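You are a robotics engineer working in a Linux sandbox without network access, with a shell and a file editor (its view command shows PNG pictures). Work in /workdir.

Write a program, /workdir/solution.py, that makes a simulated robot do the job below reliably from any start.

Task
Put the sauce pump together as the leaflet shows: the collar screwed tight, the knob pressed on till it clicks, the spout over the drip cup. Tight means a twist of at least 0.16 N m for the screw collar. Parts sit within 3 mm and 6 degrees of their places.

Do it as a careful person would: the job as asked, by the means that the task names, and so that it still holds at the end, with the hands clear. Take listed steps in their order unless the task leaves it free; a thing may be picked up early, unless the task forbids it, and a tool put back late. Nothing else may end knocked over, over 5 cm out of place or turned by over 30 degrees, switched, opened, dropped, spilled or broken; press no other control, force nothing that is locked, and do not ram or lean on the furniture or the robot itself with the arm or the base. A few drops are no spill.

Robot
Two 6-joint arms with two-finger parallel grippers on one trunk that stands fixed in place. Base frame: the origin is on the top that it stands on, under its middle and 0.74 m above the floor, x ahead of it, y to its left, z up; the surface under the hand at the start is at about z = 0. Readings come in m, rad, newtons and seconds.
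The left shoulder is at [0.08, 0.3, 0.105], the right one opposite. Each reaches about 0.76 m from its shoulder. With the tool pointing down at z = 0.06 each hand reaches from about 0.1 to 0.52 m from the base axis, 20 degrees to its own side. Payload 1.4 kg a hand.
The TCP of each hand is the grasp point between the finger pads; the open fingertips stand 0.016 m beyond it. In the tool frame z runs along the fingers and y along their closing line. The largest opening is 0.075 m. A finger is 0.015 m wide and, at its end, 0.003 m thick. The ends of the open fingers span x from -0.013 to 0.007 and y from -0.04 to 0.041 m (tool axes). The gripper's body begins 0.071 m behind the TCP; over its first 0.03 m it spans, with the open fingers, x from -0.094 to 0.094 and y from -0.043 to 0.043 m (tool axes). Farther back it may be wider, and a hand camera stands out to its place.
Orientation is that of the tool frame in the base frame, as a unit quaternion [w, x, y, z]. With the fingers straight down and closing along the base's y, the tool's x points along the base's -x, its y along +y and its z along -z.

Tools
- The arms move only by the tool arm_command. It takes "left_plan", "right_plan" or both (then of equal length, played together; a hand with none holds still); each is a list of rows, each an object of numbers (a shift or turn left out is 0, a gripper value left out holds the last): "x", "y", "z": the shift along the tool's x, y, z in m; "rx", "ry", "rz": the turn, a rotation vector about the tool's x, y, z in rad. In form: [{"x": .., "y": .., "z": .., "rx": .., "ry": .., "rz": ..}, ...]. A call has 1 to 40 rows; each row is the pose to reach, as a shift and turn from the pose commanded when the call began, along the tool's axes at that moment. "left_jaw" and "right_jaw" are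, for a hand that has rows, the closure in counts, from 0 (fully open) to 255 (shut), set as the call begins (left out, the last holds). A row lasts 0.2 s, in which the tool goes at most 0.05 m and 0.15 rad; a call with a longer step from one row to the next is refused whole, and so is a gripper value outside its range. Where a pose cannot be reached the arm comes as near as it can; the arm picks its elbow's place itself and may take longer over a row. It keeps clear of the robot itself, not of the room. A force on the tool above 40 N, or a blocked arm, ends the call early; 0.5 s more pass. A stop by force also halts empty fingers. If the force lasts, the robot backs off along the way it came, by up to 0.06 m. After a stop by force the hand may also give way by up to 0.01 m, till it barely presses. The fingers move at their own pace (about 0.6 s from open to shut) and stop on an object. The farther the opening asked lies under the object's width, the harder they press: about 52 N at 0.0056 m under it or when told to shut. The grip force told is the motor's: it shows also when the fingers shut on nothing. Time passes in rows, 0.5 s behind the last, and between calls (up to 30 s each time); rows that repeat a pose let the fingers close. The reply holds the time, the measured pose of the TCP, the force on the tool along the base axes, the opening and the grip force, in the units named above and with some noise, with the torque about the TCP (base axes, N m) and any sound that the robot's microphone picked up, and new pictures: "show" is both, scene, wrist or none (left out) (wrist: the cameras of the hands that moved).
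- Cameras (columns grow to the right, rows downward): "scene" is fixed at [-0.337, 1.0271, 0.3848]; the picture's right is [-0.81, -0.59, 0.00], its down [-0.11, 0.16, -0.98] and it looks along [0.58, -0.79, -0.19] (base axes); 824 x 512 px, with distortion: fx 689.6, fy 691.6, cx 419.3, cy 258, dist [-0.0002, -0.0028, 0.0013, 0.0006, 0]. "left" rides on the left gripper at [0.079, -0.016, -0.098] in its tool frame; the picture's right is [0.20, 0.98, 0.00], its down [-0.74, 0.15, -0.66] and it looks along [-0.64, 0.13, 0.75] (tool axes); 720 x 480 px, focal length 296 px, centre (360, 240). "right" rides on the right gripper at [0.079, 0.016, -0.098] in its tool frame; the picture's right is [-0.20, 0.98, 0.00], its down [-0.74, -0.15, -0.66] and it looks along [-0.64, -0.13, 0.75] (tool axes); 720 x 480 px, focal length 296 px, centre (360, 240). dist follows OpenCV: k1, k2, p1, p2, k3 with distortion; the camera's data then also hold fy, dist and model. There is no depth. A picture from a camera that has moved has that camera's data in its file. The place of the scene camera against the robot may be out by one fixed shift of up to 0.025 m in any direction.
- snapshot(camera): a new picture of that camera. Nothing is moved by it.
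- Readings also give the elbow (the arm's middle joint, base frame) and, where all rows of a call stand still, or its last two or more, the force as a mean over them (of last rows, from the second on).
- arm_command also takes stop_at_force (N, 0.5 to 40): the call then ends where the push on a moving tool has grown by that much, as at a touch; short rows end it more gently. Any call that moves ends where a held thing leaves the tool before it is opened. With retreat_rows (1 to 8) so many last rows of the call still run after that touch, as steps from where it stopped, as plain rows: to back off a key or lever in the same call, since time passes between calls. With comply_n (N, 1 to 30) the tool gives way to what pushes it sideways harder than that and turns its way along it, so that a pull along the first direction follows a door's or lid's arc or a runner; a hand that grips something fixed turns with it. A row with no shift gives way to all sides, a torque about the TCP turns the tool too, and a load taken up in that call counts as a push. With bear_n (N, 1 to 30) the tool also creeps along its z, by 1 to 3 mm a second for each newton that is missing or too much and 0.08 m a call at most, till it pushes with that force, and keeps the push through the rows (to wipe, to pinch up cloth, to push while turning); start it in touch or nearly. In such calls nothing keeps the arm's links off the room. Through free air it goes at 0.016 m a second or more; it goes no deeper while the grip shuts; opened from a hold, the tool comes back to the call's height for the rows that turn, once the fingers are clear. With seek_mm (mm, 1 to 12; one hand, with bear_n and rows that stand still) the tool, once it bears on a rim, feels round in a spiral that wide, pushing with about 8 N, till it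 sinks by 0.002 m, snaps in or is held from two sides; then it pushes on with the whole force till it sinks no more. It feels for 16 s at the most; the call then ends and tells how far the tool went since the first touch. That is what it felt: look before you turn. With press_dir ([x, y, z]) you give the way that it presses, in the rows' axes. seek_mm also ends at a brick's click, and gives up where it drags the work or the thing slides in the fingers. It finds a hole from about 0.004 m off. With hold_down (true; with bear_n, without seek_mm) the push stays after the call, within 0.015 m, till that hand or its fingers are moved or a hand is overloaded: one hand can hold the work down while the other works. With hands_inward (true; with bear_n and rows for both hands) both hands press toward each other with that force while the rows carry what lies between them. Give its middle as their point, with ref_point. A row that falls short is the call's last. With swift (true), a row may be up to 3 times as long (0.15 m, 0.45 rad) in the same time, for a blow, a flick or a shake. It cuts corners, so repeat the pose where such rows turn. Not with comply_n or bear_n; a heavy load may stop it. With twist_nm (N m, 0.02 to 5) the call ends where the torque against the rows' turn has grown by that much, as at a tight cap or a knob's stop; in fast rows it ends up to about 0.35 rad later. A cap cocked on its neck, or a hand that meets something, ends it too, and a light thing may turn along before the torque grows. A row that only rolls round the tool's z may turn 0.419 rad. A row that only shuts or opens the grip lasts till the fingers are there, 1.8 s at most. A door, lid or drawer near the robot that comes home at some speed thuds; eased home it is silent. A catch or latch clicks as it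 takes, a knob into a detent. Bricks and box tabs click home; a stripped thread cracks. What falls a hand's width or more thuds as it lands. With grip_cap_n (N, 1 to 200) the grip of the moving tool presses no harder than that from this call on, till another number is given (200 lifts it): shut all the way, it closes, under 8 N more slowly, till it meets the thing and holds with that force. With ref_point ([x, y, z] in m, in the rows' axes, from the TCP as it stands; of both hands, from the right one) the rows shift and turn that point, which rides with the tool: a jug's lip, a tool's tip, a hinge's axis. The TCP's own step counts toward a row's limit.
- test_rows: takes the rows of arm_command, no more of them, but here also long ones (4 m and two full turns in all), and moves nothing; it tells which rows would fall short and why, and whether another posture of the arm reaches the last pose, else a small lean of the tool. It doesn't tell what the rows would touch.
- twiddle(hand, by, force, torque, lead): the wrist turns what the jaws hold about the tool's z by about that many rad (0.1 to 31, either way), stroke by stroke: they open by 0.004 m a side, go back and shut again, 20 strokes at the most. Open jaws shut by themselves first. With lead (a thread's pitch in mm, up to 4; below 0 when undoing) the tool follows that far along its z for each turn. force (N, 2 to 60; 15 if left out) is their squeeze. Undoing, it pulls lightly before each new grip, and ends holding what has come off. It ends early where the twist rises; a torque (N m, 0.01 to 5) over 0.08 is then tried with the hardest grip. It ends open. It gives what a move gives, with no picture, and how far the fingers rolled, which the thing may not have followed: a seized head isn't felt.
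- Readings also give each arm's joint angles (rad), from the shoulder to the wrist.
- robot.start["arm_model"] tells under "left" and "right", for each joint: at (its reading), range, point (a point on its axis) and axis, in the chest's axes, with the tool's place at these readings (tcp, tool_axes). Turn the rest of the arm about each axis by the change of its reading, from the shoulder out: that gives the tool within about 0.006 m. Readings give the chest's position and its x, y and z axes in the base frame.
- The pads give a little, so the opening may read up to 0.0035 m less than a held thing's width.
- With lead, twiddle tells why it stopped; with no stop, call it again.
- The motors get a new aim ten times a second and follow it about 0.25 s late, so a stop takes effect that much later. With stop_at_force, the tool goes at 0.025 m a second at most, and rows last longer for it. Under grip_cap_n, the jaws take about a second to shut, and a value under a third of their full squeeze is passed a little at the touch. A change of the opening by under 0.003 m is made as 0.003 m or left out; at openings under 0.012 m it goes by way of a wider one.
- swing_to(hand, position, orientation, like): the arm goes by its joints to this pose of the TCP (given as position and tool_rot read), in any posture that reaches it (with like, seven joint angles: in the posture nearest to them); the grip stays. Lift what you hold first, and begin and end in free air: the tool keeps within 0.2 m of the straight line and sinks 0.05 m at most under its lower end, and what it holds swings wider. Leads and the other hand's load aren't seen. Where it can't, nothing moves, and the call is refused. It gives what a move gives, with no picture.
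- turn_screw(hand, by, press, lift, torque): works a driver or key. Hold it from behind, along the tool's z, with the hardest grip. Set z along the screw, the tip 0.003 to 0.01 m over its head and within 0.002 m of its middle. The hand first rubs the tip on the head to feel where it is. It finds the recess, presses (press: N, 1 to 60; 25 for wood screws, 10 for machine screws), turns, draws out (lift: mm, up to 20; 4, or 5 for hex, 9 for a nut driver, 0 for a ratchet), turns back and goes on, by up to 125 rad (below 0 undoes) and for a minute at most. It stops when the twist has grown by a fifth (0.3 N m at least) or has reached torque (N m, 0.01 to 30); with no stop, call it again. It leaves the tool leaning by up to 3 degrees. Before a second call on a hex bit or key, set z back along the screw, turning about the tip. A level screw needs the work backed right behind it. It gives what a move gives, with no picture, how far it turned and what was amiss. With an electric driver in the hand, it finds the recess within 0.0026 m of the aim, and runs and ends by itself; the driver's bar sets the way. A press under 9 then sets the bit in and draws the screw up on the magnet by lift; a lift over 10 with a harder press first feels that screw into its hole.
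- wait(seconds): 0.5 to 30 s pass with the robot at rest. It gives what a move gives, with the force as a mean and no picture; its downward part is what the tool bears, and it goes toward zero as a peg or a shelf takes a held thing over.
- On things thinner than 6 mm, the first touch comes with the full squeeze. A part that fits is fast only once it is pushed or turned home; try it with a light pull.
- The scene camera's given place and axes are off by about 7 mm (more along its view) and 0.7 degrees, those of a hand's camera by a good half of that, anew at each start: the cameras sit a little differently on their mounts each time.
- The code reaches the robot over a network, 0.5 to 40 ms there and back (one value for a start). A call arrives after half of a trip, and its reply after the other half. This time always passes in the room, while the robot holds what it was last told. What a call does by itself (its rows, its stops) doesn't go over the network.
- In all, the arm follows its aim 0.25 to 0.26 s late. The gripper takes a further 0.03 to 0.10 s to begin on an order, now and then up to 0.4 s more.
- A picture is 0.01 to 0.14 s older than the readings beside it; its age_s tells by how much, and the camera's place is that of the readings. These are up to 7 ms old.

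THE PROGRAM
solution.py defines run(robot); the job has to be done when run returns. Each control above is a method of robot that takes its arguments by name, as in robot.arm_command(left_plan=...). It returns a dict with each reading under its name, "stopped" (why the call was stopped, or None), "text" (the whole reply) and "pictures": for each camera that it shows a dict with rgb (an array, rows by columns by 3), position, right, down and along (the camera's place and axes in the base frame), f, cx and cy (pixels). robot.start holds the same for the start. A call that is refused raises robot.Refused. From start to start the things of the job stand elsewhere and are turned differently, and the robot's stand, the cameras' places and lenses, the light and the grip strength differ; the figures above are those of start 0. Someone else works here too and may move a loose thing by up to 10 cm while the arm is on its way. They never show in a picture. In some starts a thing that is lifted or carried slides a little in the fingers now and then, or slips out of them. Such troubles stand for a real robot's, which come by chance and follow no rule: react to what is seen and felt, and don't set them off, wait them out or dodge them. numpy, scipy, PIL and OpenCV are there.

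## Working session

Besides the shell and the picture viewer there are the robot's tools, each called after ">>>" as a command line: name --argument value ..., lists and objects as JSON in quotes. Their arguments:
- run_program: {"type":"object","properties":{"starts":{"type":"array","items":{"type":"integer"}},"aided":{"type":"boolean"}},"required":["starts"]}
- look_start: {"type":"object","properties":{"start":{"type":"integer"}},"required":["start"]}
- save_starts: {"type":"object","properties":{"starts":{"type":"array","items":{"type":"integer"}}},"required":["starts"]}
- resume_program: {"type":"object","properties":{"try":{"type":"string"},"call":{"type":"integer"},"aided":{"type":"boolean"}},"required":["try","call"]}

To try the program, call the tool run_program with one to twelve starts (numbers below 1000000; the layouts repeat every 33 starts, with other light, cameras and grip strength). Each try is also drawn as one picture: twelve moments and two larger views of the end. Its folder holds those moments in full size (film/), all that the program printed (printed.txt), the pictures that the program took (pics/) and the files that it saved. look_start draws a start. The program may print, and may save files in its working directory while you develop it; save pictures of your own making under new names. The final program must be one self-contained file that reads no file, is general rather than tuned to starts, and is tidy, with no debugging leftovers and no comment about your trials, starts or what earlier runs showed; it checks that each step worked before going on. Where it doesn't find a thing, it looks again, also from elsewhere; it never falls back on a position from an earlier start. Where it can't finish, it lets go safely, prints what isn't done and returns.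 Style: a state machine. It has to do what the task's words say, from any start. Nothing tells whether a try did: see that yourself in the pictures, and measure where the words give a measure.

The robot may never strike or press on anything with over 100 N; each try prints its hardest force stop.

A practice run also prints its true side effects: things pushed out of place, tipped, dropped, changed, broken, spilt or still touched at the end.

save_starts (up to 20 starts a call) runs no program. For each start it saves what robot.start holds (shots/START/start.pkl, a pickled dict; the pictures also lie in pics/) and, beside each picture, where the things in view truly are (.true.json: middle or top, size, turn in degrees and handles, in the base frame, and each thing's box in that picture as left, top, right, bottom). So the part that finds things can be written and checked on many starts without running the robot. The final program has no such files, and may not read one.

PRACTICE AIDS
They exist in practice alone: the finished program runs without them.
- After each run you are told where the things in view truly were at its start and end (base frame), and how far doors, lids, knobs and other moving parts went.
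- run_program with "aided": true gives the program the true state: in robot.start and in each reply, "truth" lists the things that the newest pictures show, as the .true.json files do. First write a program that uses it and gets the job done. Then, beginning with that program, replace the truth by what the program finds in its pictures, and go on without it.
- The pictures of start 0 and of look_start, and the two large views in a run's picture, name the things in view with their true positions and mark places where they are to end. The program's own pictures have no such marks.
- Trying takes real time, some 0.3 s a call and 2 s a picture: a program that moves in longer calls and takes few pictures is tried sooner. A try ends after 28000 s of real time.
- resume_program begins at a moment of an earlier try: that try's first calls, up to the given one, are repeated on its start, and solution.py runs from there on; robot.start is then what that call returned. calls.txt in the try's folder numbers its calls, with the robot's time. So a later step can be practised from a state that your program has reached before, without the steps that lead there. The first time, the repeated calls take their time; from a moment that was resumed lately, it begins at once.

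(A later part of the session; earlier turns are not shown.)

```bash
cd /workdir/dev; cat src/d_picture.py src/e_belief.py
```

```text
# ---------------------------------------------------------------------------
# Pictures and the edges in them.
# ---------------------------------------------------------------------------

OPPONENTS = np.array([[0.3, 0.5, 0.2], [1.2, 0.6, -1.8], [1.2, -1.2, 0.0]], np.float32)
COLOURS = ("red", "yellow", "teal", "black", "grey", "pale")


def sample(image, places):
    """The image at places (n, m, 2), interpolated."""
    return cv2.remap(image, places.astype(np.float32), None, cv2.INTER_LINEAR, borderMode=cv2.BORDER_REPLICATE)


class Picture:
    """One picture of a hand's camera, with the readings of its moment."""

    def __init__(self, data, arm):
        self.rgb = np.ascontiguousarray(data["rgb"][..., :3])
        self.focal = float(data["f"])
        self.centre = np.array([data["cx"], data["cy"]], float) - 0.5
        self.size = np.array(self.rgb.shape[1::-1])
        self.arm, self.opening = arm, arm.opening
        self.reading = arm.chain.joints(camera_pose(data) @ inverse(arm.mount))

    def project(self, local):
        return local[..., :2] / np.maximum(local[..., 2:], 1e-3) * self.focal + self.centre

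    def inside(self, pixels, border=3):
        return ((pixels >= border) & (pixels <= self.size - 1 - border)).all(-1)

    def camera(self):
        return self.arm.camera_at(self.reading + self.arm.offsets)

    def cover(self, camera, placed_shapes):
        """The pixels that some shapes take up."""
        mask = np.zeros(self.rgb.shape[:2], np.uint8)
        for shape, place in placed_shapes:
            for hull in shape.hulls:
                local = moved(inverse(camera) @ place, hull)
                if (local[:, 2] > 0.01).any():
                    pixels = self.project(np.maximum(local, [-9, -9, 0.01]))
                    cv2.fillConvexPoly(mask, cv2.convexHull(np.rint(pixels).astype(np.int32)), 1)
        return mask

    def hand(self):
        """Where the camera sees its own hand."""
        mask = self.cover(self.arm.true_mount(), self.arm.pieces(self.opening))
        return cv2.dilate(mask, np.ones((7, 7), np.uint8)) + cv2.erode(mask, np.ones((7, 7), np.uint8))

    @functools.lru_cache(maxsize=2)
    def gradients(self):
        """The gradients of the light's strength and colour, in units of the picture's own grain."""
        level = np.maximum(np.median(self.rgb[:180:4, ::4].reshape(-1, 3), axis=0), 30).astype(np.float32)
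        tones = cv2.transform((self.rgb / level) ** 2, OPPONENTS)
        fine = np.dstack([cv2.GaussianBlur(tones[..., c], (0, 0), blur) for c, blur in enumerate((0.6, 1.0, 1.0))])
        fine -= cv2.GaussianBlur(tones, (0, 0), 3.5)
        around = 3.2 * np.sqrt(cv2.blur(cv2.blur(tones[..., :1], (15, 15)), (15, 15))[..., None].clip(0) + 0.05)
        gx, gy = (cv2.Scharr(fine, -1, dx, 1 - dx, scale=1 / 32) / around for dx in (1, 0))
        grain = np.percentile(np.abs(gx[:180:2, ::3]).reshape(-1, 3), 35, axis=0) * 2.2
        grain = np.maximum(np.maximum(grain, 0.7 * grain[0]), 0.0012).astype(np.float32)
        return gx / grain, gy / grain

    def peaks(self, pixels, normals, reach):
        """The edges that cross each normal within reach: offsets and beliefs, both (n, m)."""
        offsets = np.arange(-reach - 1, reach + 1.01, 0.5)
        along = normals[:, None, ::-1] * [1, -1]
        places = pixels[:, None] + offsets[:, None] * normals[:, None]
        gx, gy = (sum(sample(g, places + k * along) for k in (-1.3, 0, 1.3)) / 3 for g in self.gradients())
        nx, ny = normals.astype(np.float32).T[..., None, None]
        across = np.linalg.norm(gx * nx + gy * ny, axis=2)
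        askew = np.linalg.norm(gx * ny - gy * nx, axis=2)
        across = cv2.GaussianBlur(across, (3, 1), 0)
        before, here, after = across[:, :-2], across[:, 1:-1], across[:, 2:]
        strongest = cv2.dilate(across, np.ones((1, 11), np.uint8))[:, 1:-1] + 1e-6
        belief = here ** 4 / (here ** 4 + 3.0 ** 4) * np.minimum(1.6 * here / strongest, 1) ** 2
        belief *= (here > before) & (here >= after) & (askew[:, 1:-1] < 0.55 * here + 0.8)
        refined = 0.25 * (before - after) / np.minimum(before - 2 * here + after, -1e-6)
        best = np.argsort(-belief, axis=1)[:, :max(4, int(reach * 0.7))]
        return (np.take_along_axis(offsets[1:-1] + refined.clip(-0.5, 0.5), best, 1),
                np.take_along_axis(belief, best, 1))

    def edge_pixels(self):
        """The pixels that lie on edges, and the edges' directions there."""
        gx, gy = self.gradients()
        cos = cv2.GaussianBlur((gx ** 2 - gy ** 2).sum(2), (0, 0), 0.8)
        sin = cv2.GaussianBlur(2 * (gx * gy).sum(2), (0, 0), 0.8)
        size, angle = np.sqrt(np.hypot(cos, sin)) * 50, np.arctan2(sin, cos) / 2
        dx, dy = (np.clip(size * f(angle), -3e4, 3e4).astype(np.int16) for f in (np.cos, np.sin))
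        edges = cv2.Canny(dx, dy, 110, 190, L2gradient=True) * (self.hand == 0)
        _, labels, stats, _ = cv2.connectedComponentsWithStats(edges)
        rows, columns = np.nonzero((edges > 0) & (stats[labels, cv2.CC_STAT_AREA] >= 6))
        return np.c_[columns, rows], np.c_[-np.sin(angle[rows, columns]), np.cos(angle[rows, columns])]

    def colours(self):
        """Each pixel's number in COLOURS, judged against the picture's light parts."""
        logs = np.log(cv2.blur(self.rgb, (3, 3)).astype(np.float32) + 6)
        tones = cv2.transform(logs, np.float32([[0.3, 0.5, 0.2], [1, -1, 0], [0, 1, -1]]))
        some = tones[::6, ::6][self.hand[::6, ::6] == 0]
        light, red, yellow = cv2.split(tones - np.median(some[some[:, 0] >= np.percentile(some[:, 0], 40)], axis=0))
        tests = [red > 0.5, yellow > 0.7, (red < -0.13) & (light > -1.3), light < -0.95, light < -0.17]
        return np.select(tests, range(len(tests)), len(tests)).astype(np.uint8)

    def features(self):
        """Distinct spots outside the hand: their rays in the camera's frame and their descriptors."""
        grey = cv2.cvtColor(self.rgb, cv2.COLOR_RGB2GRAY)
        grey = cv2.convertScaleAbs(grey, alpha=130 / max(np.median(grey[:150]), 1))
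        free = (cv2.dilate(self.hand, np.ones((17, 17), np.uint8)) == 0).astype(np.uint8)
        spots, looks = cv2.SIFT_create(900, contrastThreshold=0.015).detectAndCompute(grey, free)
        if not spots:
            return np.zeros((0, 3)), np.zeros((0, 128), np.float32)
        flat = (np.array([spot.pt for spot in spots]) - 0.25 - self.centre) / self.focal
        return unit(np.c_[flat, np.ones(len(flat))]), np.sqrt(looks / looks.sum(1, keepdims=True))


def camera_pose(data):
    axes = np.array([data["right"], data["down"], data["along"]], float).T
    return pose(data["position"], turn(turn_vector(axes)))


# ---------------------------------------------------------------------------
# Belief: one Kalman filter over the errors of both arms and the poses of all things.
# ---------------------------------------------------------------------------

OFFSETS, PLAY, MOUNT, FOOT = (slice(k, k + 6) for k in (0, 6, 12, 18))
STATES = 24 * len(SIDES) + 6 * len(KINDS)
PLAY_SPREAD = np.array([2.2, 1.6, 2.2, 2.2, 2.0, 2.0]) * 1e-3
ERROR_SPREAD = np.r_[np.array([0.6, 0.6, 0.7, 2.5, 2, 2.5]) * DEG, PLAY_SPREAD, np.array([2.4, 2, 4.5]) * MM,
                     [0.33 * DEG] * 3, np.array([15, 5, 4]) * MM, np.array([0.25, 0.4, 0.01]) * DEG]
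SAG = np.r_[np.array([0, 0.45, 0.65]) * DEG, np.zeros(17), 1.5 * MM, 0, -DEG, 0]
DRIFT_PER_RADIAN = np.array([0.6, 0.8, 0.8, 1.6, 1.6, 1.2]) * 1e-3


def spread(shift, turn_degrees):
    """The covariance of a step, from its spreads in millimetres and degrees."""
    return np.diag(np.r_[np.broadcast_to(shift, 3) * MM, np.broadcast_to(turn_degrees, 3) * DEG] ** 2)


def carried(place, doubt):
    """A doubt given along a carrier's axes, along those of a thing at some place on it."""
    matrix = adjoint(inverse(place))
    return matrix @ doubt @ matrix.T


def tool_reading(reply, side):
    w, x, y, z = reply[f"{side}_tool_rot"]
    return pose(reply[f"{side}_position"], Rotation.from_quat([x, y, z, w]).as_matrix())


class Arm:
    """An arm's readings, and the errors that part them from where it truly is."""

    def __init__(self, side, first, start):
        self.side, self.chain, self.states = side, Chain(side), np.arange(first, first + 24)
        self.error, self.palm = SAG.copy(), palm_shape(SIDES[side])
        self.offsets = self.error[OFFSETS]
        self.mount = inverse(tool_reading(start, side)) @ camera_pose(start["pictures"][side])
        self.read(start)
        self.aim, self.aim_known, self.sag, self.sides = self.reading, False, np.zeros(6), np.zeros(6)

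    def read(self, reply):
        self.reading = self.chain.joints(tool_reading(reply, self.side))
        self.opening = reply[f"{self.side}_opening"]

    def foot(self):
        return nudged(pose(self.chain.root), self.error[FOOT]) @ pose(-self.chain.root)

    def true_mount(self):
        return nudged(self.mount, self.error[MOUNT])

    def tool_at(self, q):
        return self.foot() @ self.chain.forward(q)

    def camera_at(self, q):
        return self.tool_at(q) @ self.true_mount()

    def joints_for(self, tool):
        return self.chain.joints(inverse(self.foot()) @ tool)

    def joints(self):
        return self.reading + self.offsets + self.error[PLAY]

    def world(self):
        return self.tool_at(self.joints())

    def twist(self, q=None, camera=False):
        """How the states move the tool or the camera."""
        q = self.joints() if q is None else q
        matrix = np.zeros((6, STATES))
        matrix[:, self.states[OFFSETS]] = matrix[:, self.states[PLAY]] = adjoint(self.foot()) @ self.chain.twists(q)
        matrix[:, self.states[FOOT]] = adjoint(self.foot() @ pose(self.chain.root))
        if camera:
            matrix[:, self.states[MOUNT]] = adjoint(self.camera_at(q))
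        return matrix

    def pieces(self, opening):
        """The hand's shapes and their poses in the tool frame."""
        return [(self.palm, np.eye(4))] + [(shape, pose(sign * opening / 2 * EY)) for sign, shape in FINGERS.items()]


class Body:
    """A thing and its pose on what carries it: the table (None), another thing or a hand."""

    def __init__(self, name, shape, states=(), kind=None):
        self.name, self.shape, self.states, self.kind = name, shape, np.array(states, int), kind
        self.carrier = self.pose = None
        self.misses, self.may_lie = 0, name == "spring"

    def world(self):
        return self.pose if self.carrier is None else self.carrier.world() @ self.pose

    def twist(self):
        matrix = np.zeros((6, STATES)) if self.carrier is None else self.carrier.twist()
        matrix[:, self.states] = adjoint(self.world())[:, :len(self.states)]
        return matrix

    def known(self):
        return self.pose is not None and (not isinstance(self.carrier, Body) or self.carrier.known())

    def rests(self):
        return self.kind.rests[:None if self.may_lie else 1]

    def root(self):
        return self.carrier.root() if isinstance(self.carrier, Body) else self

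    def rests_on(self, other):
        return self.carrier is other or (isinstance(self.carrier, Body) and self.carrier.rests_on(other))


class Edges:
    """The visible edge points of a shape in a picture, and how a step of the shape moves them."""

    def __init__(self, picture, camera, shape, place, screens, spacing=2.5):
        relative = inverse(camera) @ place
        points, there = shape.outline(inverse(relative)[:3, 3])
        local = moved(relative, points)
        pixels = picture.project(local)
        keep = np.flatnonzero(there & (local[:, 2] > 0.04) & picture.inside(pixels, 5))
        cells = (pixels[keep] / spacing).astype(int) @ [1, 1000] + 1000000 * shape.runs[keep].astype(int)
        keep = keep[np.unique(cells, return_index=True)[1]]
        if shape is not picture.arm.palm:
            keep = keep[picture.hand[pixels[keep, 1].astype(int), pixels[keep, 0].astype(int)] != 1]
        material = np.zeros(len(keep))
        for other, where in [(shape, place)] + screens:
            back = inverse(where)
            targets, eye = moved(back @ place, points[keep]), (back @ camera)[:3, 3]
            ways = unit(targets - eye)
            near = np.linalg.norm(np.cross(other.middle - eye, ways), axis=1) < other.reach
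            if near.any():
                material[near] += other.material(targets[near], eye)
        keep = keep[material < shape.slacks[keep]]
        local, tangents = local[keep], shape.tangents[keep] @ relative[:3, :3].T
        flat = local[:, :2] / local[:, 2:]
        self.pixels, self.count = pixels[keep], len(keep)
        self.normals = unit((tangents[:, :2] - flat * tangents[:, 2:])[:, ::-1] * [1, -1])
        pull = np.c_[self.normals, -(self.normals * flat).sum(1)] * picture.focal / local[:, 2:] @ relative[:3, :3]
        self.jacobian = np.c_[pull, np.cross(points[keep], pull)]

    def weights(self):
        """Edges that lie too near to another to be told apart count little."""
        apart = self.pixels[:, None] - self.pixels
        across = np.abs((apart * self.normals[:, None]).sum(2))
        beside = (across > 0.5) & (across < 2.5) & ((apart ** 2).sum(2) < 10)
        return np.where((beside & (np.abs(self.normals @ self.normals.T) > 0.9)).any(1), 0.15, 1.0)


class Fit:
    """A shape fitted to one picture, within a given doubt of where it was thought to be."""

    def __init__(self, picture, camera, shape, place, screens, doubt):
        self.step, self.count, self.quality = np.zeros(6), 0, 0.0
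        self.information, self.pull = np.zeros((6, 6)), np.zeros(6)
        root = np.linalg.cholesky(doubt + spread(0.01, 0.01))
        for attempt in range(3):
            start = self.step
            edges = Edges(picture, camera, shape, nudged(place, start), screens)
            if edges.count < 8:
                self.count = 0
                return
            vague = np.percentile(np.linalg.norm(edges.jacobian @ root, axis=1), 80) if attempt == 0 else 0.0
            offsets, beliefs = picture.peaks(edges.pixels, edges.normals, int(np.clip(3 * vague + 3, 6, 26)))
            offsets = offsets + (edges.jacobian @ start)[:, None]
            if vague > 0.9:
                self.step = self.search(edges.jacobian, offsets, beliefs, root, vague)
            self.settle(edges, offsets, beliefs, root)
            if np.abs(edges.jacobian @ (self.step - start)).mean() < 1.2:
                break

    @staticmethod
    def search(jacobian, offsets, beliefs, root, vague):
        """The step that lays most points on edges, by sampling ever more narrowly."""
        some = slice(None, None, len(jacobian) // 110 + 1)
        moves, offsets, beliefs = (np.float32(a[some]) for a in (jacobian @ root, offsets, beliefs))
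        random, mean, width = np.random.default_rng(0), np.zeros(6), 1.2 * np.eye(6)
        for tolerance in np.geomspace(np.clip(vague, 2.5, 5), 1.8, 3 if vague < 2.5 else 6):
            tries = np.float32(mean + random.normal(size=(260, 6)) @ width.T)
            misses = (offsets - (tries @ moves.T)[..., None]) / np.float32(tolerance)
            scores = (beliefs * np.maximum(1 - misses ** 2, 0)).max(2).sum(1) - 0.8 * (tries ** 2).sum(1)
            best = tries[np.argsort(-scores)[:16]]
            mean, width = best[:8].mean(0), np.linalg.cholesky(1.3 * np.cov(best.T) + 1e-3 * np.eye(6))
        return root @ mean

    def settle(self, edges, offsets, beliefs, root):
        jacobian, weights, prior = edges.jacobian, edges.weights(), np.linalg.inv(root @ root.T)
        for width in (1.3, 1.3, 1.0, 1.0, 0.8, 0.8, 0.7):
            misses = offsets - (jacobian @ self.step)[:, None]
            shares = beliefs * np.exp(-0.5 * (misses / width) ** 2)
            total = shares.sum(1) + 1e-9
            weighted = jacobian.T * (weights * total / (total + 0.15))
            self.information, self.pull = weighted @ jacobian, weighted @ ((shares * offsets).sum(1) / total)
            self.step = np.linalg.solve(self.information + prior, self.pull)
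        hits = [(beliefs * np.exp(-0.5 * ((misses + aside) / 0.9) ** 2)).max(1) @ weights / weights.sum()
                for aside in (0, -4.5, -2.8, 2.8, 4.5)]
        self.count, self.quality = weights.sum(), hits[0] - np.mean(hits[1:])


class Belief:
    def __init__(self, start):
        self.arms = {side: Arm(side, 24 * k, start) for k, side in enumerate(SIDES)}
        self.bodies = {name: Body(name, kind.shape, 48 + 6 * k + np.arange(6), kind)
                       for k, (name, kind) in enumerate(KINDS.items())}
        self.covariance = np.diag(np.r_[ERROR_SPREAD, ERROR_SPREAD, np.zeros(STATES - 48)] ** 2)
        for arm in self.arms.values():
            at_tool, as_read = adjoint(inverse(arm.world())) @ arm.twist(), np.diag([(4 * MM) ** -2] * 3 + [0] * 3)
            miss = step_between(arm.world(), arm.chain.forward(arm.reading))
            self.fuse(at_tool, as_read, as_read @ miss, np.zeros((6, 6)))

    def known(self):
        return [body for body in self.bodies.values() if body.known()]

    def other(self, arm):
        return next(each for each in self.arms.values() if each is not arm)

    def held(self, arm):
        return next((body for body in self.known() if body.carrier is arm), None)

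    def saved(self):
        return (self.covariance.copy(), [arm.error.copy() for arm in self.arms.values()],
                [(body.carrier, body.pose) for body in self.bodies.values()])

    def restore(self, saved):
        self.covariance = saved[0].copy()
        for arm, error in zip(self.arms.values(), saved[1]):
            arm.error[:] = error
        for body, (carrier, place) in zip(self.bodies.values(), saved[2]):
            body.carrier, body.pose = carrier, place

    def reset(self, states, covariance):
        self.covariance[states], self.covariance[:, states] = 0, 0
        self.covariance[np.ix_(states, states)] = covariance

    def put(self, body, carrier, place, doubt):
        """Say anew where a thing is on its carrier."""
        body.carrier, body.pose, body.misses = carrier, place, 0
        self.reset(body.states, doubt)

    def loosen(self, body, doubt):
        self.covariance[np.ix_(body.states, body.states)] += doubt

    def hand_over(self, body, carrier):
        """A thing stays where it is, but from now on it rides on another carrier."""
        change, place = np.eye(STATES), body.world()
        change[body.states] = self.doubt(body, 0 if carrier is None else carrier.twist())[0]
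        body.carrier, body.pose = carrier, place if carrier is None else inverse(carrier.world()) @ place
        self.covariance = change @ self.covariance @ change.T

    def centre(self, body, point):
        """The fingers have shut on a thing: a point of it has come to lie midway between them."""
        across = body.pose[1, :3]
        self.loosen(body, carried(body.pose, spread([0.5, 2.5, 0.2], [1.0, 0.7, 0.7])))
        row = np.r_[across, np.cross(point, across)] / (0.25 * MM)
        self.fuse(np.eye(STATES)[body.states], np.outer(row, row),
                  -row * moved(body.pose, point[None])[0, 1] / (0.25 * MM), np.zeros((6, 6)))

    def fade(self, states, kept, doubt):
        self.covariance[states] *= kept
        self.covariance[:, states] *= kept
        self.covariance[np.ix_(states, states)] += (1 - kept ** 2) * doubt

    def jolted(self, body, seat, play, kept=0.7):
        """A seated part may have moved within its play."""
        body.pose = nudged(seat, kept * step_between(seat, body.pose))
        self.fade(body.states, kept, play)

    def stirred(self, arm, travel=0.0, kept=0.0):
        """An arm has moved: its joints lie anew in their play, and it bends a little differently."""
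        arm.error[PLAY] *= kept
        self.fade(arm.states[PLAY], kept, np.diag(PLAY_SPREAD ** 2))
        self.covariance[arm.states[OFFSETS], arm.states[OFFSETS]] += DRIFT_PER_RADIAN ** 2 * travel

    def shift(self, step):
        for arm in self.arms.values():
            arm.error += step[arm.states]
        for body in self.known():
            body.pose = nudged(body.pose, step[body.states])

    def fuse(self, matrix, information, pull, noise):
        """Take in what was measured of matrix @ states, given in information form."""
        reach = self.covariance @ matrix.T
        gain = reach @ np.linalg.inv(np.eye(6) + information @ (matrix @ reach + noise))
        self.shift(gain @ pull)
        self.covariance -= gain @ information @ reach.T
        self.covariance = (self.covariance + self.covariance.T) / 2

    def doubt(self, body, other_twist):
        """The covariance of a thing's pose against something else, along the thing's own axes."""
        matrix = adjoint(inverse(body.world())) @ (body.twist() - other_twist)
        return matrix, matrix @ self.covariance @ matrix.T

    def screens(self, picture, tool, without):
        """All that may hide a thing in this picture."""
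        return ([(body.shape, body.world()) for body in self.known() if body is not without]
                + [(shape, tool @ place) for shape, place in picture.arm.pieces(picture.opening)])

    def fit(self, picture, body, leeway=None):
        """Fit one thing to a picture of the arm's present posture, and learn from it if it is there.

        Leeway is a further doubt, which is granted where the thing fits much better for it.
        """
        arm = picture.arm
        camera, place = arm.camera_at(arm.joints()), body.world()
        matrix, doubt = self.doubt(body, arm.twist(camera=True))
        sight = body.shape.middle - (inverse(place) @ camera)[:3, 3]
        roughness = body.kind.roughness if body.kind else 0.3
        noise = spread(roughness, 0.1 + roughness / 4)
        noise[:3, :3] += 0.004 ** 2 * np.outer(sight, sight)
        scene = picture, camera, body.shape, place, self.screens(picture, arm.world(), body)
        fit, granted = Fit(*scene, doubt + noise), 0.0
        if leeway is not None:
            other = Fit(*scene, doubt + noise + leeway)
            surprise = other.step @ np.linalg.solve(doubt + noise, other.step)
            if other.count >= 20 and other.quality > 1.25 * fit.quality + 0.05 and surprise > 16:
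                fit, granted = other, leeway
        fit.good = fit.count >= 12 and fit.quality > good_quality(body.name)
        body.misses = 0 if fit.good else body.misses + (fit.count > 50 and fit.quality < 0.07)
        if fit.good:
            self.loosen(body, granted)
            self.fuse(matrix, fit.information, fit.pull, noise)
        return fit

    def review(self, picture, body):
        """Fit a thing to a picture that was taken earlier, from another posture."""
        arm, reading = picture.arm, picture.arm.reading
        self.stirred(arm, 0.05)
        arm.reading = picture.reading
        fit = self.fit(picture, body)
        arm.reading = reading
        self.stirred(arm)
        return fit

    def observe_fingers(self, picture):
        """The wide open fingers show how the camera sits on the hand."""
        fingers = Body("fingers", picture.arm.palm)
        fingers.carrier, fingers.pose = picture.arm, np.eye(4)
        return self.fit(picture, fingers)

    def calibrate(self, pictures):
        """Find the arms' errors from the spots that pairs of pictures have in common."""
        features, pairs = [picture.features() for picture in pictures], []
        for i, j in itertools.combinations(range(len(pictures)), 2):
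            (rays_i, looks_i), (rays_j, looks_j) = features[i], features[j]
            if min(len(rays_i), len(rays_j)) < 8 or pictures[i].camera()[:3, 2] @ pictures[j].camera()[:3, 2] < 0.4:
                continue
            alike = looks_i @ looks_j.T
            partners, rows = alike.argmax(1), np.arange(len(alike))
            second, first = np.partition(alike, -2, axis=1)[:, -2:].T
            sure = (alike.argmax(0)[partners] == rows) & (first > 0.9) & (1 - first < 0.6 * (1 - second))
            if sure.sum() >= 8:
                pairs.append((i, j, rays_i[sure], rays_j[partners[sure]]))
        prior, total = np.linalg.inv(self.covariance[:48, :48]), np.zeros(48)
        for width in (25, 25, 12, 12, 6, 6, 3, 3, 1.5, 1.5, 1, 1):
            cameras = [picture.camera() for picture in pictures]
            twists = [p.arm.twist(p.reading + p.arm.offsets, camera=True)[:, :48] for p in pictures]
            information, pull = prior.copy(), -prior @ total
            for i, j, rays_i, rays_j in pairs:
                a, b = rays_i @ cameras[i][:3, :3].T, rays_j @ cameras[j][:3, :3].T
                line = cameras[j][:3, 3] - cameras[i][:3, 3]
                normal, both = np.cross(line, a), np.cross(a, b)
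                scale = pictures[i].focal / np.sqrt((normal ** 2 + np.cross(line, b) ** 2).sum(1) + 1e-5)
                misses = (normal * b).sum(1) * scale
                jacobian = np.c_[both, np.cross(cameras[j][:3, 3], both) + np.cross(b, normal)] * scale[:, None]
                weighted = jacobian.T / (1 + (misses / width) ** 2) ** 2 / width ** 2
                plays = np.c_[twists[i][:, pictures[i].arm.states[PLAY]], twists[j][:, pictures[j].arm.states[PLAY]]]
                damping = np.linalg.inv(np.eye(6) + weighted @ jacobian @ (plays * 6e-5 @ plays.T))
                matrix = twists[j] - twists[i]
                matrix[:, [*range(6, 12), *range(30, 36)]] = 0
                information += matrix.T @ damping @ weighted @ jacobian @ matrix
                pull -= matrix.T @ damping @ weighted @ misses
            step = np.linalg.solve(information, pull)
            total += step
            self.shift(np.r_[step, np.zeros(STATES - 48)])
        self.covariance[:48, :48] = np.linalg.inv(prior + (information - prior) / 3)


def good_quality(name):
    return {"spring": 0.17, "base": 0.2, "spout": 0.2, "plunger": 0.22, "barrel": 0.22}.get(name, 0.25)
```

```bash
cd /workdir/dev; cat src/f_search.py src/g_driver.py
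```

```text
# ---------------------------------------------------------------------------
# Search: pictures vote, on level sheets over the table, for edges and colours.
# ---------------------------------------------------------------------------

CELL = 3 * MM
LEVEL = 4 * MM
BINS = 8
FARTHEST = 0.68
TRUNK = trunk_shape()


def direction_bin(ways):
    return np.rint(np.arctan2(ways[..., 1], ways[..., 0]) * (BINS / np.pi)).astype(int) % BINS


def resting_doubt(place, shift=4.0, yaw=4.0):
    """How well a thing that rests on a flat top is known, along its own axes."""
    back = np.kron(np.eye(2), place[:3, :3].T)
    rolling = spread(0, [0, 0, 6 * (place[2, 2] < 0.9)])
    return back @ spread([shift, shift, 0.3], [0.2, 0.2, yaw]) @ back.T + rolling


@functools.lru_cache(maxsize=None)
def template(kind, rest_number):
    """The level edges of a thing at rest that show from above: points, directions and weights."""
    shape, rest = kind.shape, kind.rests[rest_number]
    eyes = moved(inverse(rest), np.array([(np.cos(a), np.sin(a), 1.3) for a in np.arange(8) * np.pi / 4 + 0.2]))
    weights = np.mean([there & (shape.material(points, eye) < shape.slacks)
                       for eye in eyes for points, there in [shape.outline(eye)]], axis=0)
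    points, ways = moved(rest, shape.outline(eyes.mean(0))[0]), shape.tangents @ rest[:3, :3].T
    keep = np.flatnonzero((np.abs(ways[:, 2]) < 0.2) & (weights > 0.2) & (points[:, 2] < 0.18))
    keep = keep[::len(keep) // 90 + 1]
    return points[keep], ways[keep], weights[keep] / weights[keep].sum()


class View:
    """A picture without the things that are known to be in it."""

    def __init__(self, picture, placed_shapes):
        self.picture, self.camera = picture, picture.camera()
        self.free = (picture.hand == 0).astype(np.uint8)
        self.blot(placed_shapes)

    def blot(self, placed_shapes):
        for shape, place in placed_shapes:
            if shape is KINDS["holder"].shape:
                mask = np.zeros_like(self.free)
                columns, rows = Edges(self.picture, self.camera, shape, place, []).pixels.astype(int).T
                mask[rows, columns] = 1
            else:
                mask = self.picture.cover(self.camera, [(shape, place)])
            self.free[cv2.dilate(mask, np.ones((7, 7), np.uint8)) > 0] = 0

    def edges(self):
        pixels, ways = self.picture.edge_pixels
        keep = self.free[pixels[:, 1], pixels[:, 0]] > 0
        return pixels[keep], ways[keep]

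    def showing(self, colour):
        if colour in ("printed", "wiry"):
            mask, (columns, rows) = np.zeros(self.free.shape, np.float32), self.edges()[0].T
            mask[rows, columns] = 1
            return np.uint8(100 * np.clip(cv2.GaussianBlur(mask, (0, 0), 4.5) * 7 - 0.5, 0, 1))
        return np.uint8(self.picture.colours == COLOURS.index(colour)) * 100

    def sees(self, points):
        """How large and how whole some points are in the picture."""
        local = moved(inverse(self.camera), points)
        pixels = self.picture.project(local)
        inside = (local[:, 2] > 0.05) & self.picture.inside(pixels)
        columns, rows = pixels[inside].astype(int).T
        return (self.picture.hand[rows, columns] == 0).sum() / len(points) / np.linalg.norm(local, axis=1).mean()


class Sheets:
    """A rectangle of the table, cut into cells."""

    def __init__(self, views, low, high):
        self.views, self.low = views, np.array(low)
        self.size = tuple(int(count) for count in np.ceil((np.array(high) - low) / CELL))
        self.x, self.y = np.meshgrid(*(np.float32(low[k] + CELL * np.arange(self.size[k])) for k in (0, 1)))

    def homography(self, view, z):
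        """From cells at height z to pixels."""
        lens = np.array([[view.picture.focal, 0, view.picture.centre[0]],
                         [0, view.picture.focal, view.picture.centre[1]], [0, 0, 1]])
        cells = np.array([[CELL, 0, self.low[0]], [0, CELL, self.low[1]], [0, 0, z], [0, 0, 1]])
        return lens @ inverse(view.camera)[:3] @ cells

    def warped(self, view, z, image):
        return cv2.warpPerspective(image, self.homography(view, z), self.size,
                                   flags=cv2.INTER_NEAREST | cv2.WARP_INVERSE_MAP)

    def seen(self, view, z):
        x, y, height = np.float32(view.camera[:3, 3] - z * EZ)
        ahead = np.float32(view.camera[:3, 2])
        near = (self.x - x) ** 2 + (self.y - y) ** 2 < min(FARTHEST ** 2 - height ** 2, (3 * max(height, 0)) ** 2)
        return self.warped(view, z, view.free) * (near & ((self.x - x) * ahead[0] + (self.y - y) * ahead[1]
                                                          > height * ahead[2]))

    def colour_votes(self, z, images):
        votes, count = np.zeros((2, *self.x.shape), np.float32)
        for view, image in zip(self.views, images):
            seen = self.seen(view, z)
            votes += self.warped(view, z, image) * seen
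            count += seen
        return votes / (count + 0.7) / 100

    def edge_votes(self, z):
        """For each direction, how much more often than by chance an edge runs through each cell."""
        votes, count = np.zeros((BINS, *self.x.shape), np.uint8), np.zeros(self.x.shape, np.float32)
        for view in self.views:
            seen, (pixels, ways) = self.seen(view, z), view.edges()
            count += seen
            back = np.linalg.inv(self.homography(view, z))
            here, onward = (np.c_[p, np.ones(len(p))] @ back.T for p in (pixels, pixels + ways))
            cells, ways = here[:, :2] / here[:, 2:], onward[:, :2] / onward[:, 2:] - here[:, :2] / here[:, 2:]
            keep = (here[:, 2] > 0) & ((cells >= 0) & (cells <= np.array(self.size) - 1)).all(1)
            (columns, rows), marks = np.rint(cells[keep]).astype(int).T, np.zeros_like(votes)
            for aside in (-0.13, 0.13):
                marks[direction_bin(ways[keep] @ about(EZ, aside)[:2, :2]), rows, columns] = 1
            votes += cv2.dilate(marks.reshape(-1, self.size[0]), np.ones((3, 3), np.uint8)).reshape(votes.shape) * seen
        votes = votes / (count + np.float32(0.7))
        chance = cv2.blur(votes.mean(0), (9, 9))
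        return np.array([cv2.GaussianBlur(sheet - chance, (0, 0), 0.8) for sheet in votes])

    def guesses(self, kind, rest_number, floor, count):
        """The most likely poses of a thing on a top of some height, with their scores."""
        rest = kind.rests[rest_number]
        (points, ways, weights), core = template(kind, rest_number), moved(rest, kind.core)
        period = kind.period if rest is STANDING else 2 * np.pi
        turns = about(EZ, np.linspace(0, period, int(period * kind.shape.reach / (2 * CELL)) + 1, endpoint=False)
                      ) if period else np.eye(3)[None]
        turns = turns[::len(turns) // 100 + 1]
        border = int(kind.shape.reach / CELL) + 25
        terms, images = [], [view.showing(kind.colour) for view in self.views]
        for level in np.unique(np.rint(points[:, 2] / LEVEL)):
            some = np.rint(points[:, 2] / LEVEL) == level
            terms.append((self.edge_votes(floor + points[some, 2].mean()), points[some], ways[some], weights[some]))
        for z in np.unique(core[:, 2].round(4)):
            some, share = core[:, 2].round(4) == z, 0.25 if kind.colour in ("grey", "pale") else 0.8
            votes = cv2.GaussianBlur(self.colour_votes(floor + z, images), (0, 0), 1.2)
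            if kind.colour == "wiry":
                _, labels, stats, _ = cv2.connectedComponentsWithStats(np.uint8(votes > 0.25))
                votes[(labels > 0) & (stats[labels, 2:4].max(2) * CELL > 5 * kind.shape.reach)] = -0.2
            terms.append((votes[None], core[some], core[some], np.full(some.sum(), share / len(core))))
        terms = [(np.pad(np.int8(votes * 100), ((0, 0), (border, border), (border, border))), *others)
                 for votes, *others in terms]
        best, best_turn = np.full(self.x.shape, -1, np.float32), np.zeros(self.x.shape, np.uint8)
        for number, rotation in enumerate(turns):
            score = np.zeros(self.x.shape, np.float32)
            for votes, spots, directions, shares in terms:
                cells = np.rint((spots @ rotation.T)[:, :2] / CELL).astype(int) + border
                for (i, j), k, share in zip(cells, direction_bin(directions @ rotation.T) % len(votes), shares):
                    score += votes[k, j:j + self.size[1], i:i + self.size[0]] * np.float32(share / 100)
            best_turn[score > best] = number
            best = np.maximum(best, score)
        rows, columns = np.nonzero((best == cv2.dilate(best, np.ones((9, 9), np.uint8))) & (best > 0.1))
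        order = np.argsort(-best[rows, columns])[:count]
        return [(best[j, i], pose((self.x[j, i], self.y[j, i], floor), turns[best_turn[j, i]]) @ rest)
                for j, i in zip(rows[order], columns[order])]


class Search:
    """Finds things in a set of pictures and tells the belief."""

    def __init__(self, belief, pictures):
        self.belief = belief
        known = [(body.shape, body.world()) for body in belief.known()]
        self.views = [View(picture, known) for picture in pictures]

    def floor_at(self, point):
        """The known thing whose flat top lies under a point, if any, and that top's height."""
        for body in self.belief.known():
            x, y, _ = moved(inverse(body.world()), point[None])[0]
            for width, length, middle, z in body.kind.decks:
                if abs(x) < width / 2 and abs(y - middle) < length / 2:
                    return body, body.world()[2, 3] + z
        return None, 0.0

    def plausible(self, middle):
        """A thing is neither in the robot nor behind the leaflet."""
        leaflet = self.belief.bodies["leaflet"]
        behind = leaflet.known() and moved(inverse(leaflet.world()), middle)[0, 1] > 0.07
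        feet = [np.linalg.norm((middle[0] - arm.chain.root)[:2]) for arm in self.belief.arms.values()]
        return not behind and TRUNK.distance(middle)[0] > 0 and min(feet) > 0.05

    def guesses(self, body, low, high):
        """Poses worth a closer look, each with its carrier and its doubt."""
        holder, found = self.belief.bodies["holder"], []
        if body.name == "spout" and holder.known():
            yield [(holder, upright(*SOCKET, yaw), spread([1.5, 1.5, 1], [2.5, 2.5, 9]))
                   for yaw in np.arange(0, 360, 18) * DEG]
        areas = [(None, 0.0, low, high)]
        for other in self.belief.known():
            if len(other.kind.decks) and body.shape.reach < 0.06:
                corners = moved(other.world(), other.shape.hulls[0])[:, :2]
                if (corners.max(0) > low).all() and (corners.min(0) < high).all():
                    areas.append((other, other.world()[2, 3] + other.kind.decks[0, 3],
                                  corners.min(0) - 0.04, corners.max(0) + 0.04))
        for (under, floor, *corners), number in itertools.product(areas, range(len(body.rests()))):
            for score, place in Sheets(self.views, *corners).guesses(body.kind, number, floor, 8):
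                middle = moved(place, body.shape.middle[None])
                if self.floor_at(middle[0])[0] is under and self.plausible(middle):
                    found.append((score, place))
        found = sorted(found, key=lambda each: -each[0])[:5]
        spins = np.arange(0, 90, 15) if body.name == "barrel" else np.array([0, 180] if len(body.kind.decks) else [0])
        yield [(None, place, resting_doubt(place)) for score, first in found if score > 0.6 * found[0][0]
               for place in first @ pose(rotation=about(EZ, spins * DEG))]

    def merit(self, body, views):
        """How well a thing fits the pictures that show it best; the belief learns from them."""
        points = moved(body.world(), body.shape.points[::len(body.shape.points) // 20])
        sights = np.array([view.sees(points) for view in self.views])
        chosen = [self.views[k] for k in np.argsort(-sights)[:views] if sights[k] > 0.4 * sights.max() > 0]
        fits = [self.belief.review(view.picture, body) for view in chosen]
        return sum(fit.count * fit.quality for fit in fits) / (sum(fit.count for fit in fits) + 10)

    def find(self, body, middle, reach):
        """Whether the thing is found within some reach of a place on the table."""
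        low, high = np.maximum(middle - reach, (-0.15, -0.85)), np.minimum(middle + reach, (0.8, 0.85))
        body.carrier = body.pose = None
        before = self.belief.saved()
        for guesses in self.guesses(body, low, high):
            for views, kept in ((2, 3), (6, 1)):
                merits = []
                for guess in guesses:
                    self.belief.put(body, *guess)
                    merits.append(self.merit(body, views))
                    self.belief.restore(before)
                order = np.argsort(merits)[::-1][:kept]
                guesses, merits = [guesses[k] for k in order], [merits[k] for k in order]
            if guesses and merits[0] > good_quality(body.name):
                self.belief.put(body, *guesses[0])
                self.merit(body, 8)
                for view in self.views:
                    view.camera = view.picture.camera()
                    view.blot([(body.shape, body.world())])
                return True
        return False


PAD = pose(8 * MM * EZ)
SLIDES = np.array([PAD @ pose((x * MM, 0, z * MM), about(EY, angle * DEG)) @ inverse(PAD)
                   for x in range(-20, 21, 2) for z in range(-14, 29, 2) for angle in range(-33, 34, 3)])
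PAD_POINTS = np.array([(x, 0, z) for x in (-5, 5) for z in (-12, -2, 6, 14)]) * MM
IN_FINGERS = spread([1.5, 0.3, 1.5], [1, 2.5, 1.5])


def slid_poses(picture, body):
    """Poses to which a held part may have slid between the pads, by the edges near its outline."""
    shape, view = body.shape, inverse(picture.arm.true_mount())
    eye = inverse(view @ body.pose)[:3, 3]
    points, there = shape.outline(eye)
    keep = np.flatnonzero(there & (shape.material(points, eye) < shape.slacks))
    keep = keep[::len(keep) // 100 + 1]
    marks, (spots, ways) = np.zeros((BINS, *picture.hand.shape), np.uint8), picture.edge_pixels
    for aside in (-0.13, 0.13):
        marks[direction_bin(ways @ about(EZ, aside)[:2, :2]), spots[:, 1], spots[:, 0]] = 100
    marks = np.array([cv2.GaussianBlur(cv2.dilate(sheet, np.ones((4, 4), np.uint8)), (0, 0), 1.5) for sheet in marks])
    votes = np.pad((marks - cv2.blur(marks.mean(0), (15, 15)) - 15) * (picture.hand == 0), ((0, 0), (1, 1), (1, 1)))
    places = SLIDES @ body.pose
    pads = moved(inverse(places), PAD_POINTS + (picture.opening / 2 - 1.5 * MM) * EY)
    places = places[np.min([shape.distance(pads[:, k]) for k in range(len(PAD_POINTS))], axis=0) < 1.5 * MM]
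    places = np.r_[body.pose[None], places]
    pixels, onward = (picture.project(moved(np.float32(view @ places), np.float32(each[keep])))
                      for each in (points, points + MM * shape.tangents))
    columns, rows = np.moveaxis(np.clip(pixels + 1.5, 0, picture.size + 1).astype(int), -1, 0)
    scores, found = votes[direction_bin(onward - pixels), rows, columns].sum(1), []
    for _ in range(5):
        found.append(places[scores.argmax()])
        scores[np.abs(pixels - pixels[scores.argmax()]).mean((1, 2)) < 3] = -np.inf
    return found


def colour_step(picture, body, place):
    """How sharply the colour of a held part ends at the outline that it has in some pose."""
    if body.kind.colour not in ("red", "yellow", "black"):
        return 0.0
    mask = picture.cover(picture.arm.true_mount(), [(body.shape, place)])
    grown, shrunk = (change(mask, np.ones((7, 7), np.uint8)) for change in (cv2.dilate, cv2.erode))
    shown, free = picture.colours == COLOURS.index(body.kind.colour), picture.hand == 0
    inside, outside = (shown[band & free].sum() / ((band & free).sum() + 30) for band in (mask > shrunk, grown > mask))
    return inside - outside


def rival_pose(picture, body):
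    """The pose of a held part that fits a picture best, the merit of its believed pose, and that of the best."""
    screens, mount = picture.arm.pieces(picture.opening), picture.arm.true_mount()
    starts = [(body.pose, IN_FINGERS / 25)] + [(place, IN_FINGERS) for place in [body.pose] + slid_poses(picture, body)]
    fits = [Fit(picture, mount, body.shape, place, screens, carried(place, doubt)) for place, doubt in starts]
    places = [nudged(place, fit.step) for (place, _), fit in zip(starts, fits)]
    ends = np.array([body.shape.low, body.shape.high]) * ([1, 1, 1] if body.kind.period else EZ)
    gaps = np.linalg.norm(moved(np.array(places), ends) - moved(body.pose, ends), axis=2).max(1)
    merits = np.array([fit.quality * fit.count / (max(fit.count, (fit.count + fits[0].count) / 2) + 20)
                       + 0.3 * colour_step(picture, body, place) for fit, place in zip(fits, places)]) - 1.5 * gaps
    return places[merits.argmax()], merits[0], merits.max()


# ---------------------------------------------------------------------------
# Driver: turns true joint angles into the robot's rows.
# ---------------------------------------------------------------------------

STIFFNESS = np.array([380.0, 380.0, 380.0, 10.0, 10.0, 10.0])
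LATE_ROWS = np.array([0, 0, 0, 0.6, 0.6, 0.6])
FRICTION = np.array([0.8, 2.8, 1.8, 9.0, 8.0, 9.0]) * 1e-3
WIDEST = 0.075


class Trouble(Exception):
    """A step cannot go on as planned."""


class NoWay(Trouble):
    """There is no clear way to a posture; nothing has moved."""


class Stopped(Trouble):
    """The robot has ended a motion early."""


class Driver:
    def __init__(self, robot, belief):
        self.robot, self.belief, self.reply, self.heard = robot, belief, robot.start, ""

    def call(self, arm, name, **arguments):
        before = arm.reading
        try:
            self.reply = getattr(self.robot, name)(**arguments)
        except self.robot.Refused as refusal:
            raise Trouble(f"refused: {refusal}") from None
        for each in self.belief.arms.values():
            each.read(self.reply)
        travel = np.abs(arm.reading - before).max()
        self.belief.stirred(arm, travel, 0.9 * np.exp(-travel / 0.3))
        return self.reply

    @staticmethod
    def rows(arm, aims):
        """Rows through some aims; a turn that passes half a circle goes on without a jump."""
        here, steps = arm.chain.forward(arm.aim), [np.zeros(6)]
        for tool in arm.chain.forward(np.array(aims)):
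            steps.append(step_between(here, tool))
            if np.linalg.norm(steps[-1][3:] - steps[-2][3:]) > np.pi:
                steps[-1][3:] -= 2 * np.pi * unit(steps[-1][3:])
        return [dict(zip(("x", "y", "z", "rx", "ry", "rz"), map(float, step))) for step in steps[1:]]

    def play(self, arm, aims, opening=None, **options):
        """One row for each aim. Raises Stopped where the robot stops or falls short."""
        if opening is not None:
            options[f"{arm.side}_jaw"] = int(round(255 * np.clip(1 - opening / WIDEST, 0, 1)))
        while len(aims):
            turns = np.abs(np.array(aims[:40]) - arm.aim) @ [1, 0, 0, 1, 1, 1]
            count = max(np.cumprod(turns < 3.0).sum(), 1)
            some, aims = aims[:count], aims[count:]
            reply = self.call(arm, "arm_command", **{f"{arm.side}_plan": self.rows(arm, some)}, **options)
            self.heard += str(reply.get("heard") or "")
            arm.aim = some[-1]
            if reply["stopped"] or "out of reach" in reply["text"]:
                arm.aim, arm.aim_known, arm.sides = arm.reading, False, np.zeros(6)
                raise Stopped(reply["stopped"] or "out of reach")

    @staticmethod
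    def paced(arm, corners, pace):
        """Aims from the present one through some corners, starting and ending gently."""
        corners = np.array([arm.aim, *corners])
        fine = np.concatenate([corners[:1]] + [np.linspace(a, b, 13)[1:] for a, b in zip(corners, corners[1:])])
        tools = arm.chain.forward(fine)
        shifts = np.linalg.norm(np.diff(tools[:, :3, 3], axis=0), axis=1) / 0.042
        turns = np.linalg.norm(turn_vector(np.swapaxes(tools[:-1, :3, :3], 1, 2) @ tools[1:, :3, :3]), axis=1) / 0.13
        way = np.r_[0, np.cumsum(np.maximum(shifts, turns) / pace + 1e-9)]
        speeds = np.ones(int(way[-1] + 1.9))
        speeds[0] = speeds[-1] = 0.55
        marks = np.cumsum(speeds) * way[-1] / speeds.sum()
        return list(np.array([np.interp(marks, way, column) for column in fine.T]).T)

    @staticmethod
    def aims(arm, postures, wrench=np.zeros(6)):
        """Aims that bring the joints through some postures and bear a wrench, and the ways they last turn."""
        if not np.isfinite(postures).all():
            raise Trouble("out of reach")
        aims, sides, here = [], arm.sides, arm.joints()
        for q in postures:
            turning = np.abs(q - here) > 2e-3
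            sides, here = np.where(turning, np.sign(q - here), sides), np.where(turning, q, here)
            torques = arm.chain.twists(q).T @ wrench
            aims.append(q - arm.joints() + arm.reading + arm.sag + sides * FRICTION + torques / STIFFNESS)
        return aims, sides

    def follow(self, arm, postures, pace=1.0, wrench=None, pause=False, **options):
        """Go through some postures: in free air, where the sag is learnt anew, or else with a wrench.

        With pause, the arm comes to rest before the small step to the last posture.
        """
        aims, arm.sides = self.aims(arm, postures, np.zeros(6) if wrench is None else wrench)
        path = self.paced(arm, aims[:-1], pace) + [aims[-2]] * 2 + [(aims[-2] + aims[-1]) / 2] if pause else \
            self.paced(arm, aims, pace)
        path = np.array([arm.aim] + path + [aims[-1]] * 3)
        if pace < 0.5:
            path += LATE_ROWS * np.gradient(path, axis=0)
        self.play(arm, path[1:], **options)
        if wrench is None:
            arm.sag = arm.aim - arm.reading - arm.sides * FRICTION

    def force(self, arm):
        return np.array(self.reply.get(f"{arm.side}_mean force", self.reply[f"{arm.side}_wrist_force"]))

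    def twist(self, arm):
        return self.reply[f"{arm.side}_ft_torque"][2]

    def stay(self, arm, count, **options):
        self.play(arm, [arm.aim] * count, **options)

    def pin(self, arm):
        """In free air, make sure that the robot aims where this program thinks it does."""
        if not arm.aim_known:
            tool = arm.chain.forward(arm.aim)
            x, y, z, w = map(float, Rotation.from_matrix(tool[:3, :3]).as_quat())
            with contextlib.suppress(Trouble):
                reply = self.call(arm, "swing_to", hand=arm.side, position=tool[:3, 3].tolist(),
                                  orientation=[w, x, y, z])
                arm.aim_known = not reply["stopped"]

    def allows(self, arm, postures):
        """Whether the robot itself would go through these postures."""
        aims = self.paced(arm, self.aims(arm, postures)[0], 2.0)
        rows = self.rows(arm, aims[::-1][::len(aims) // 40 + 1][::-1])
        try:
            return "fall short" not in self.robot.test_rows(**{f"{arm.side}_plan": rows})["text"]
        except self.robot.Refused:
            return False

    def picture(self, arm):
        return Picture(self.robot.snapshot(camera=arm.side)["pictures"][arm.side], arm)
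```

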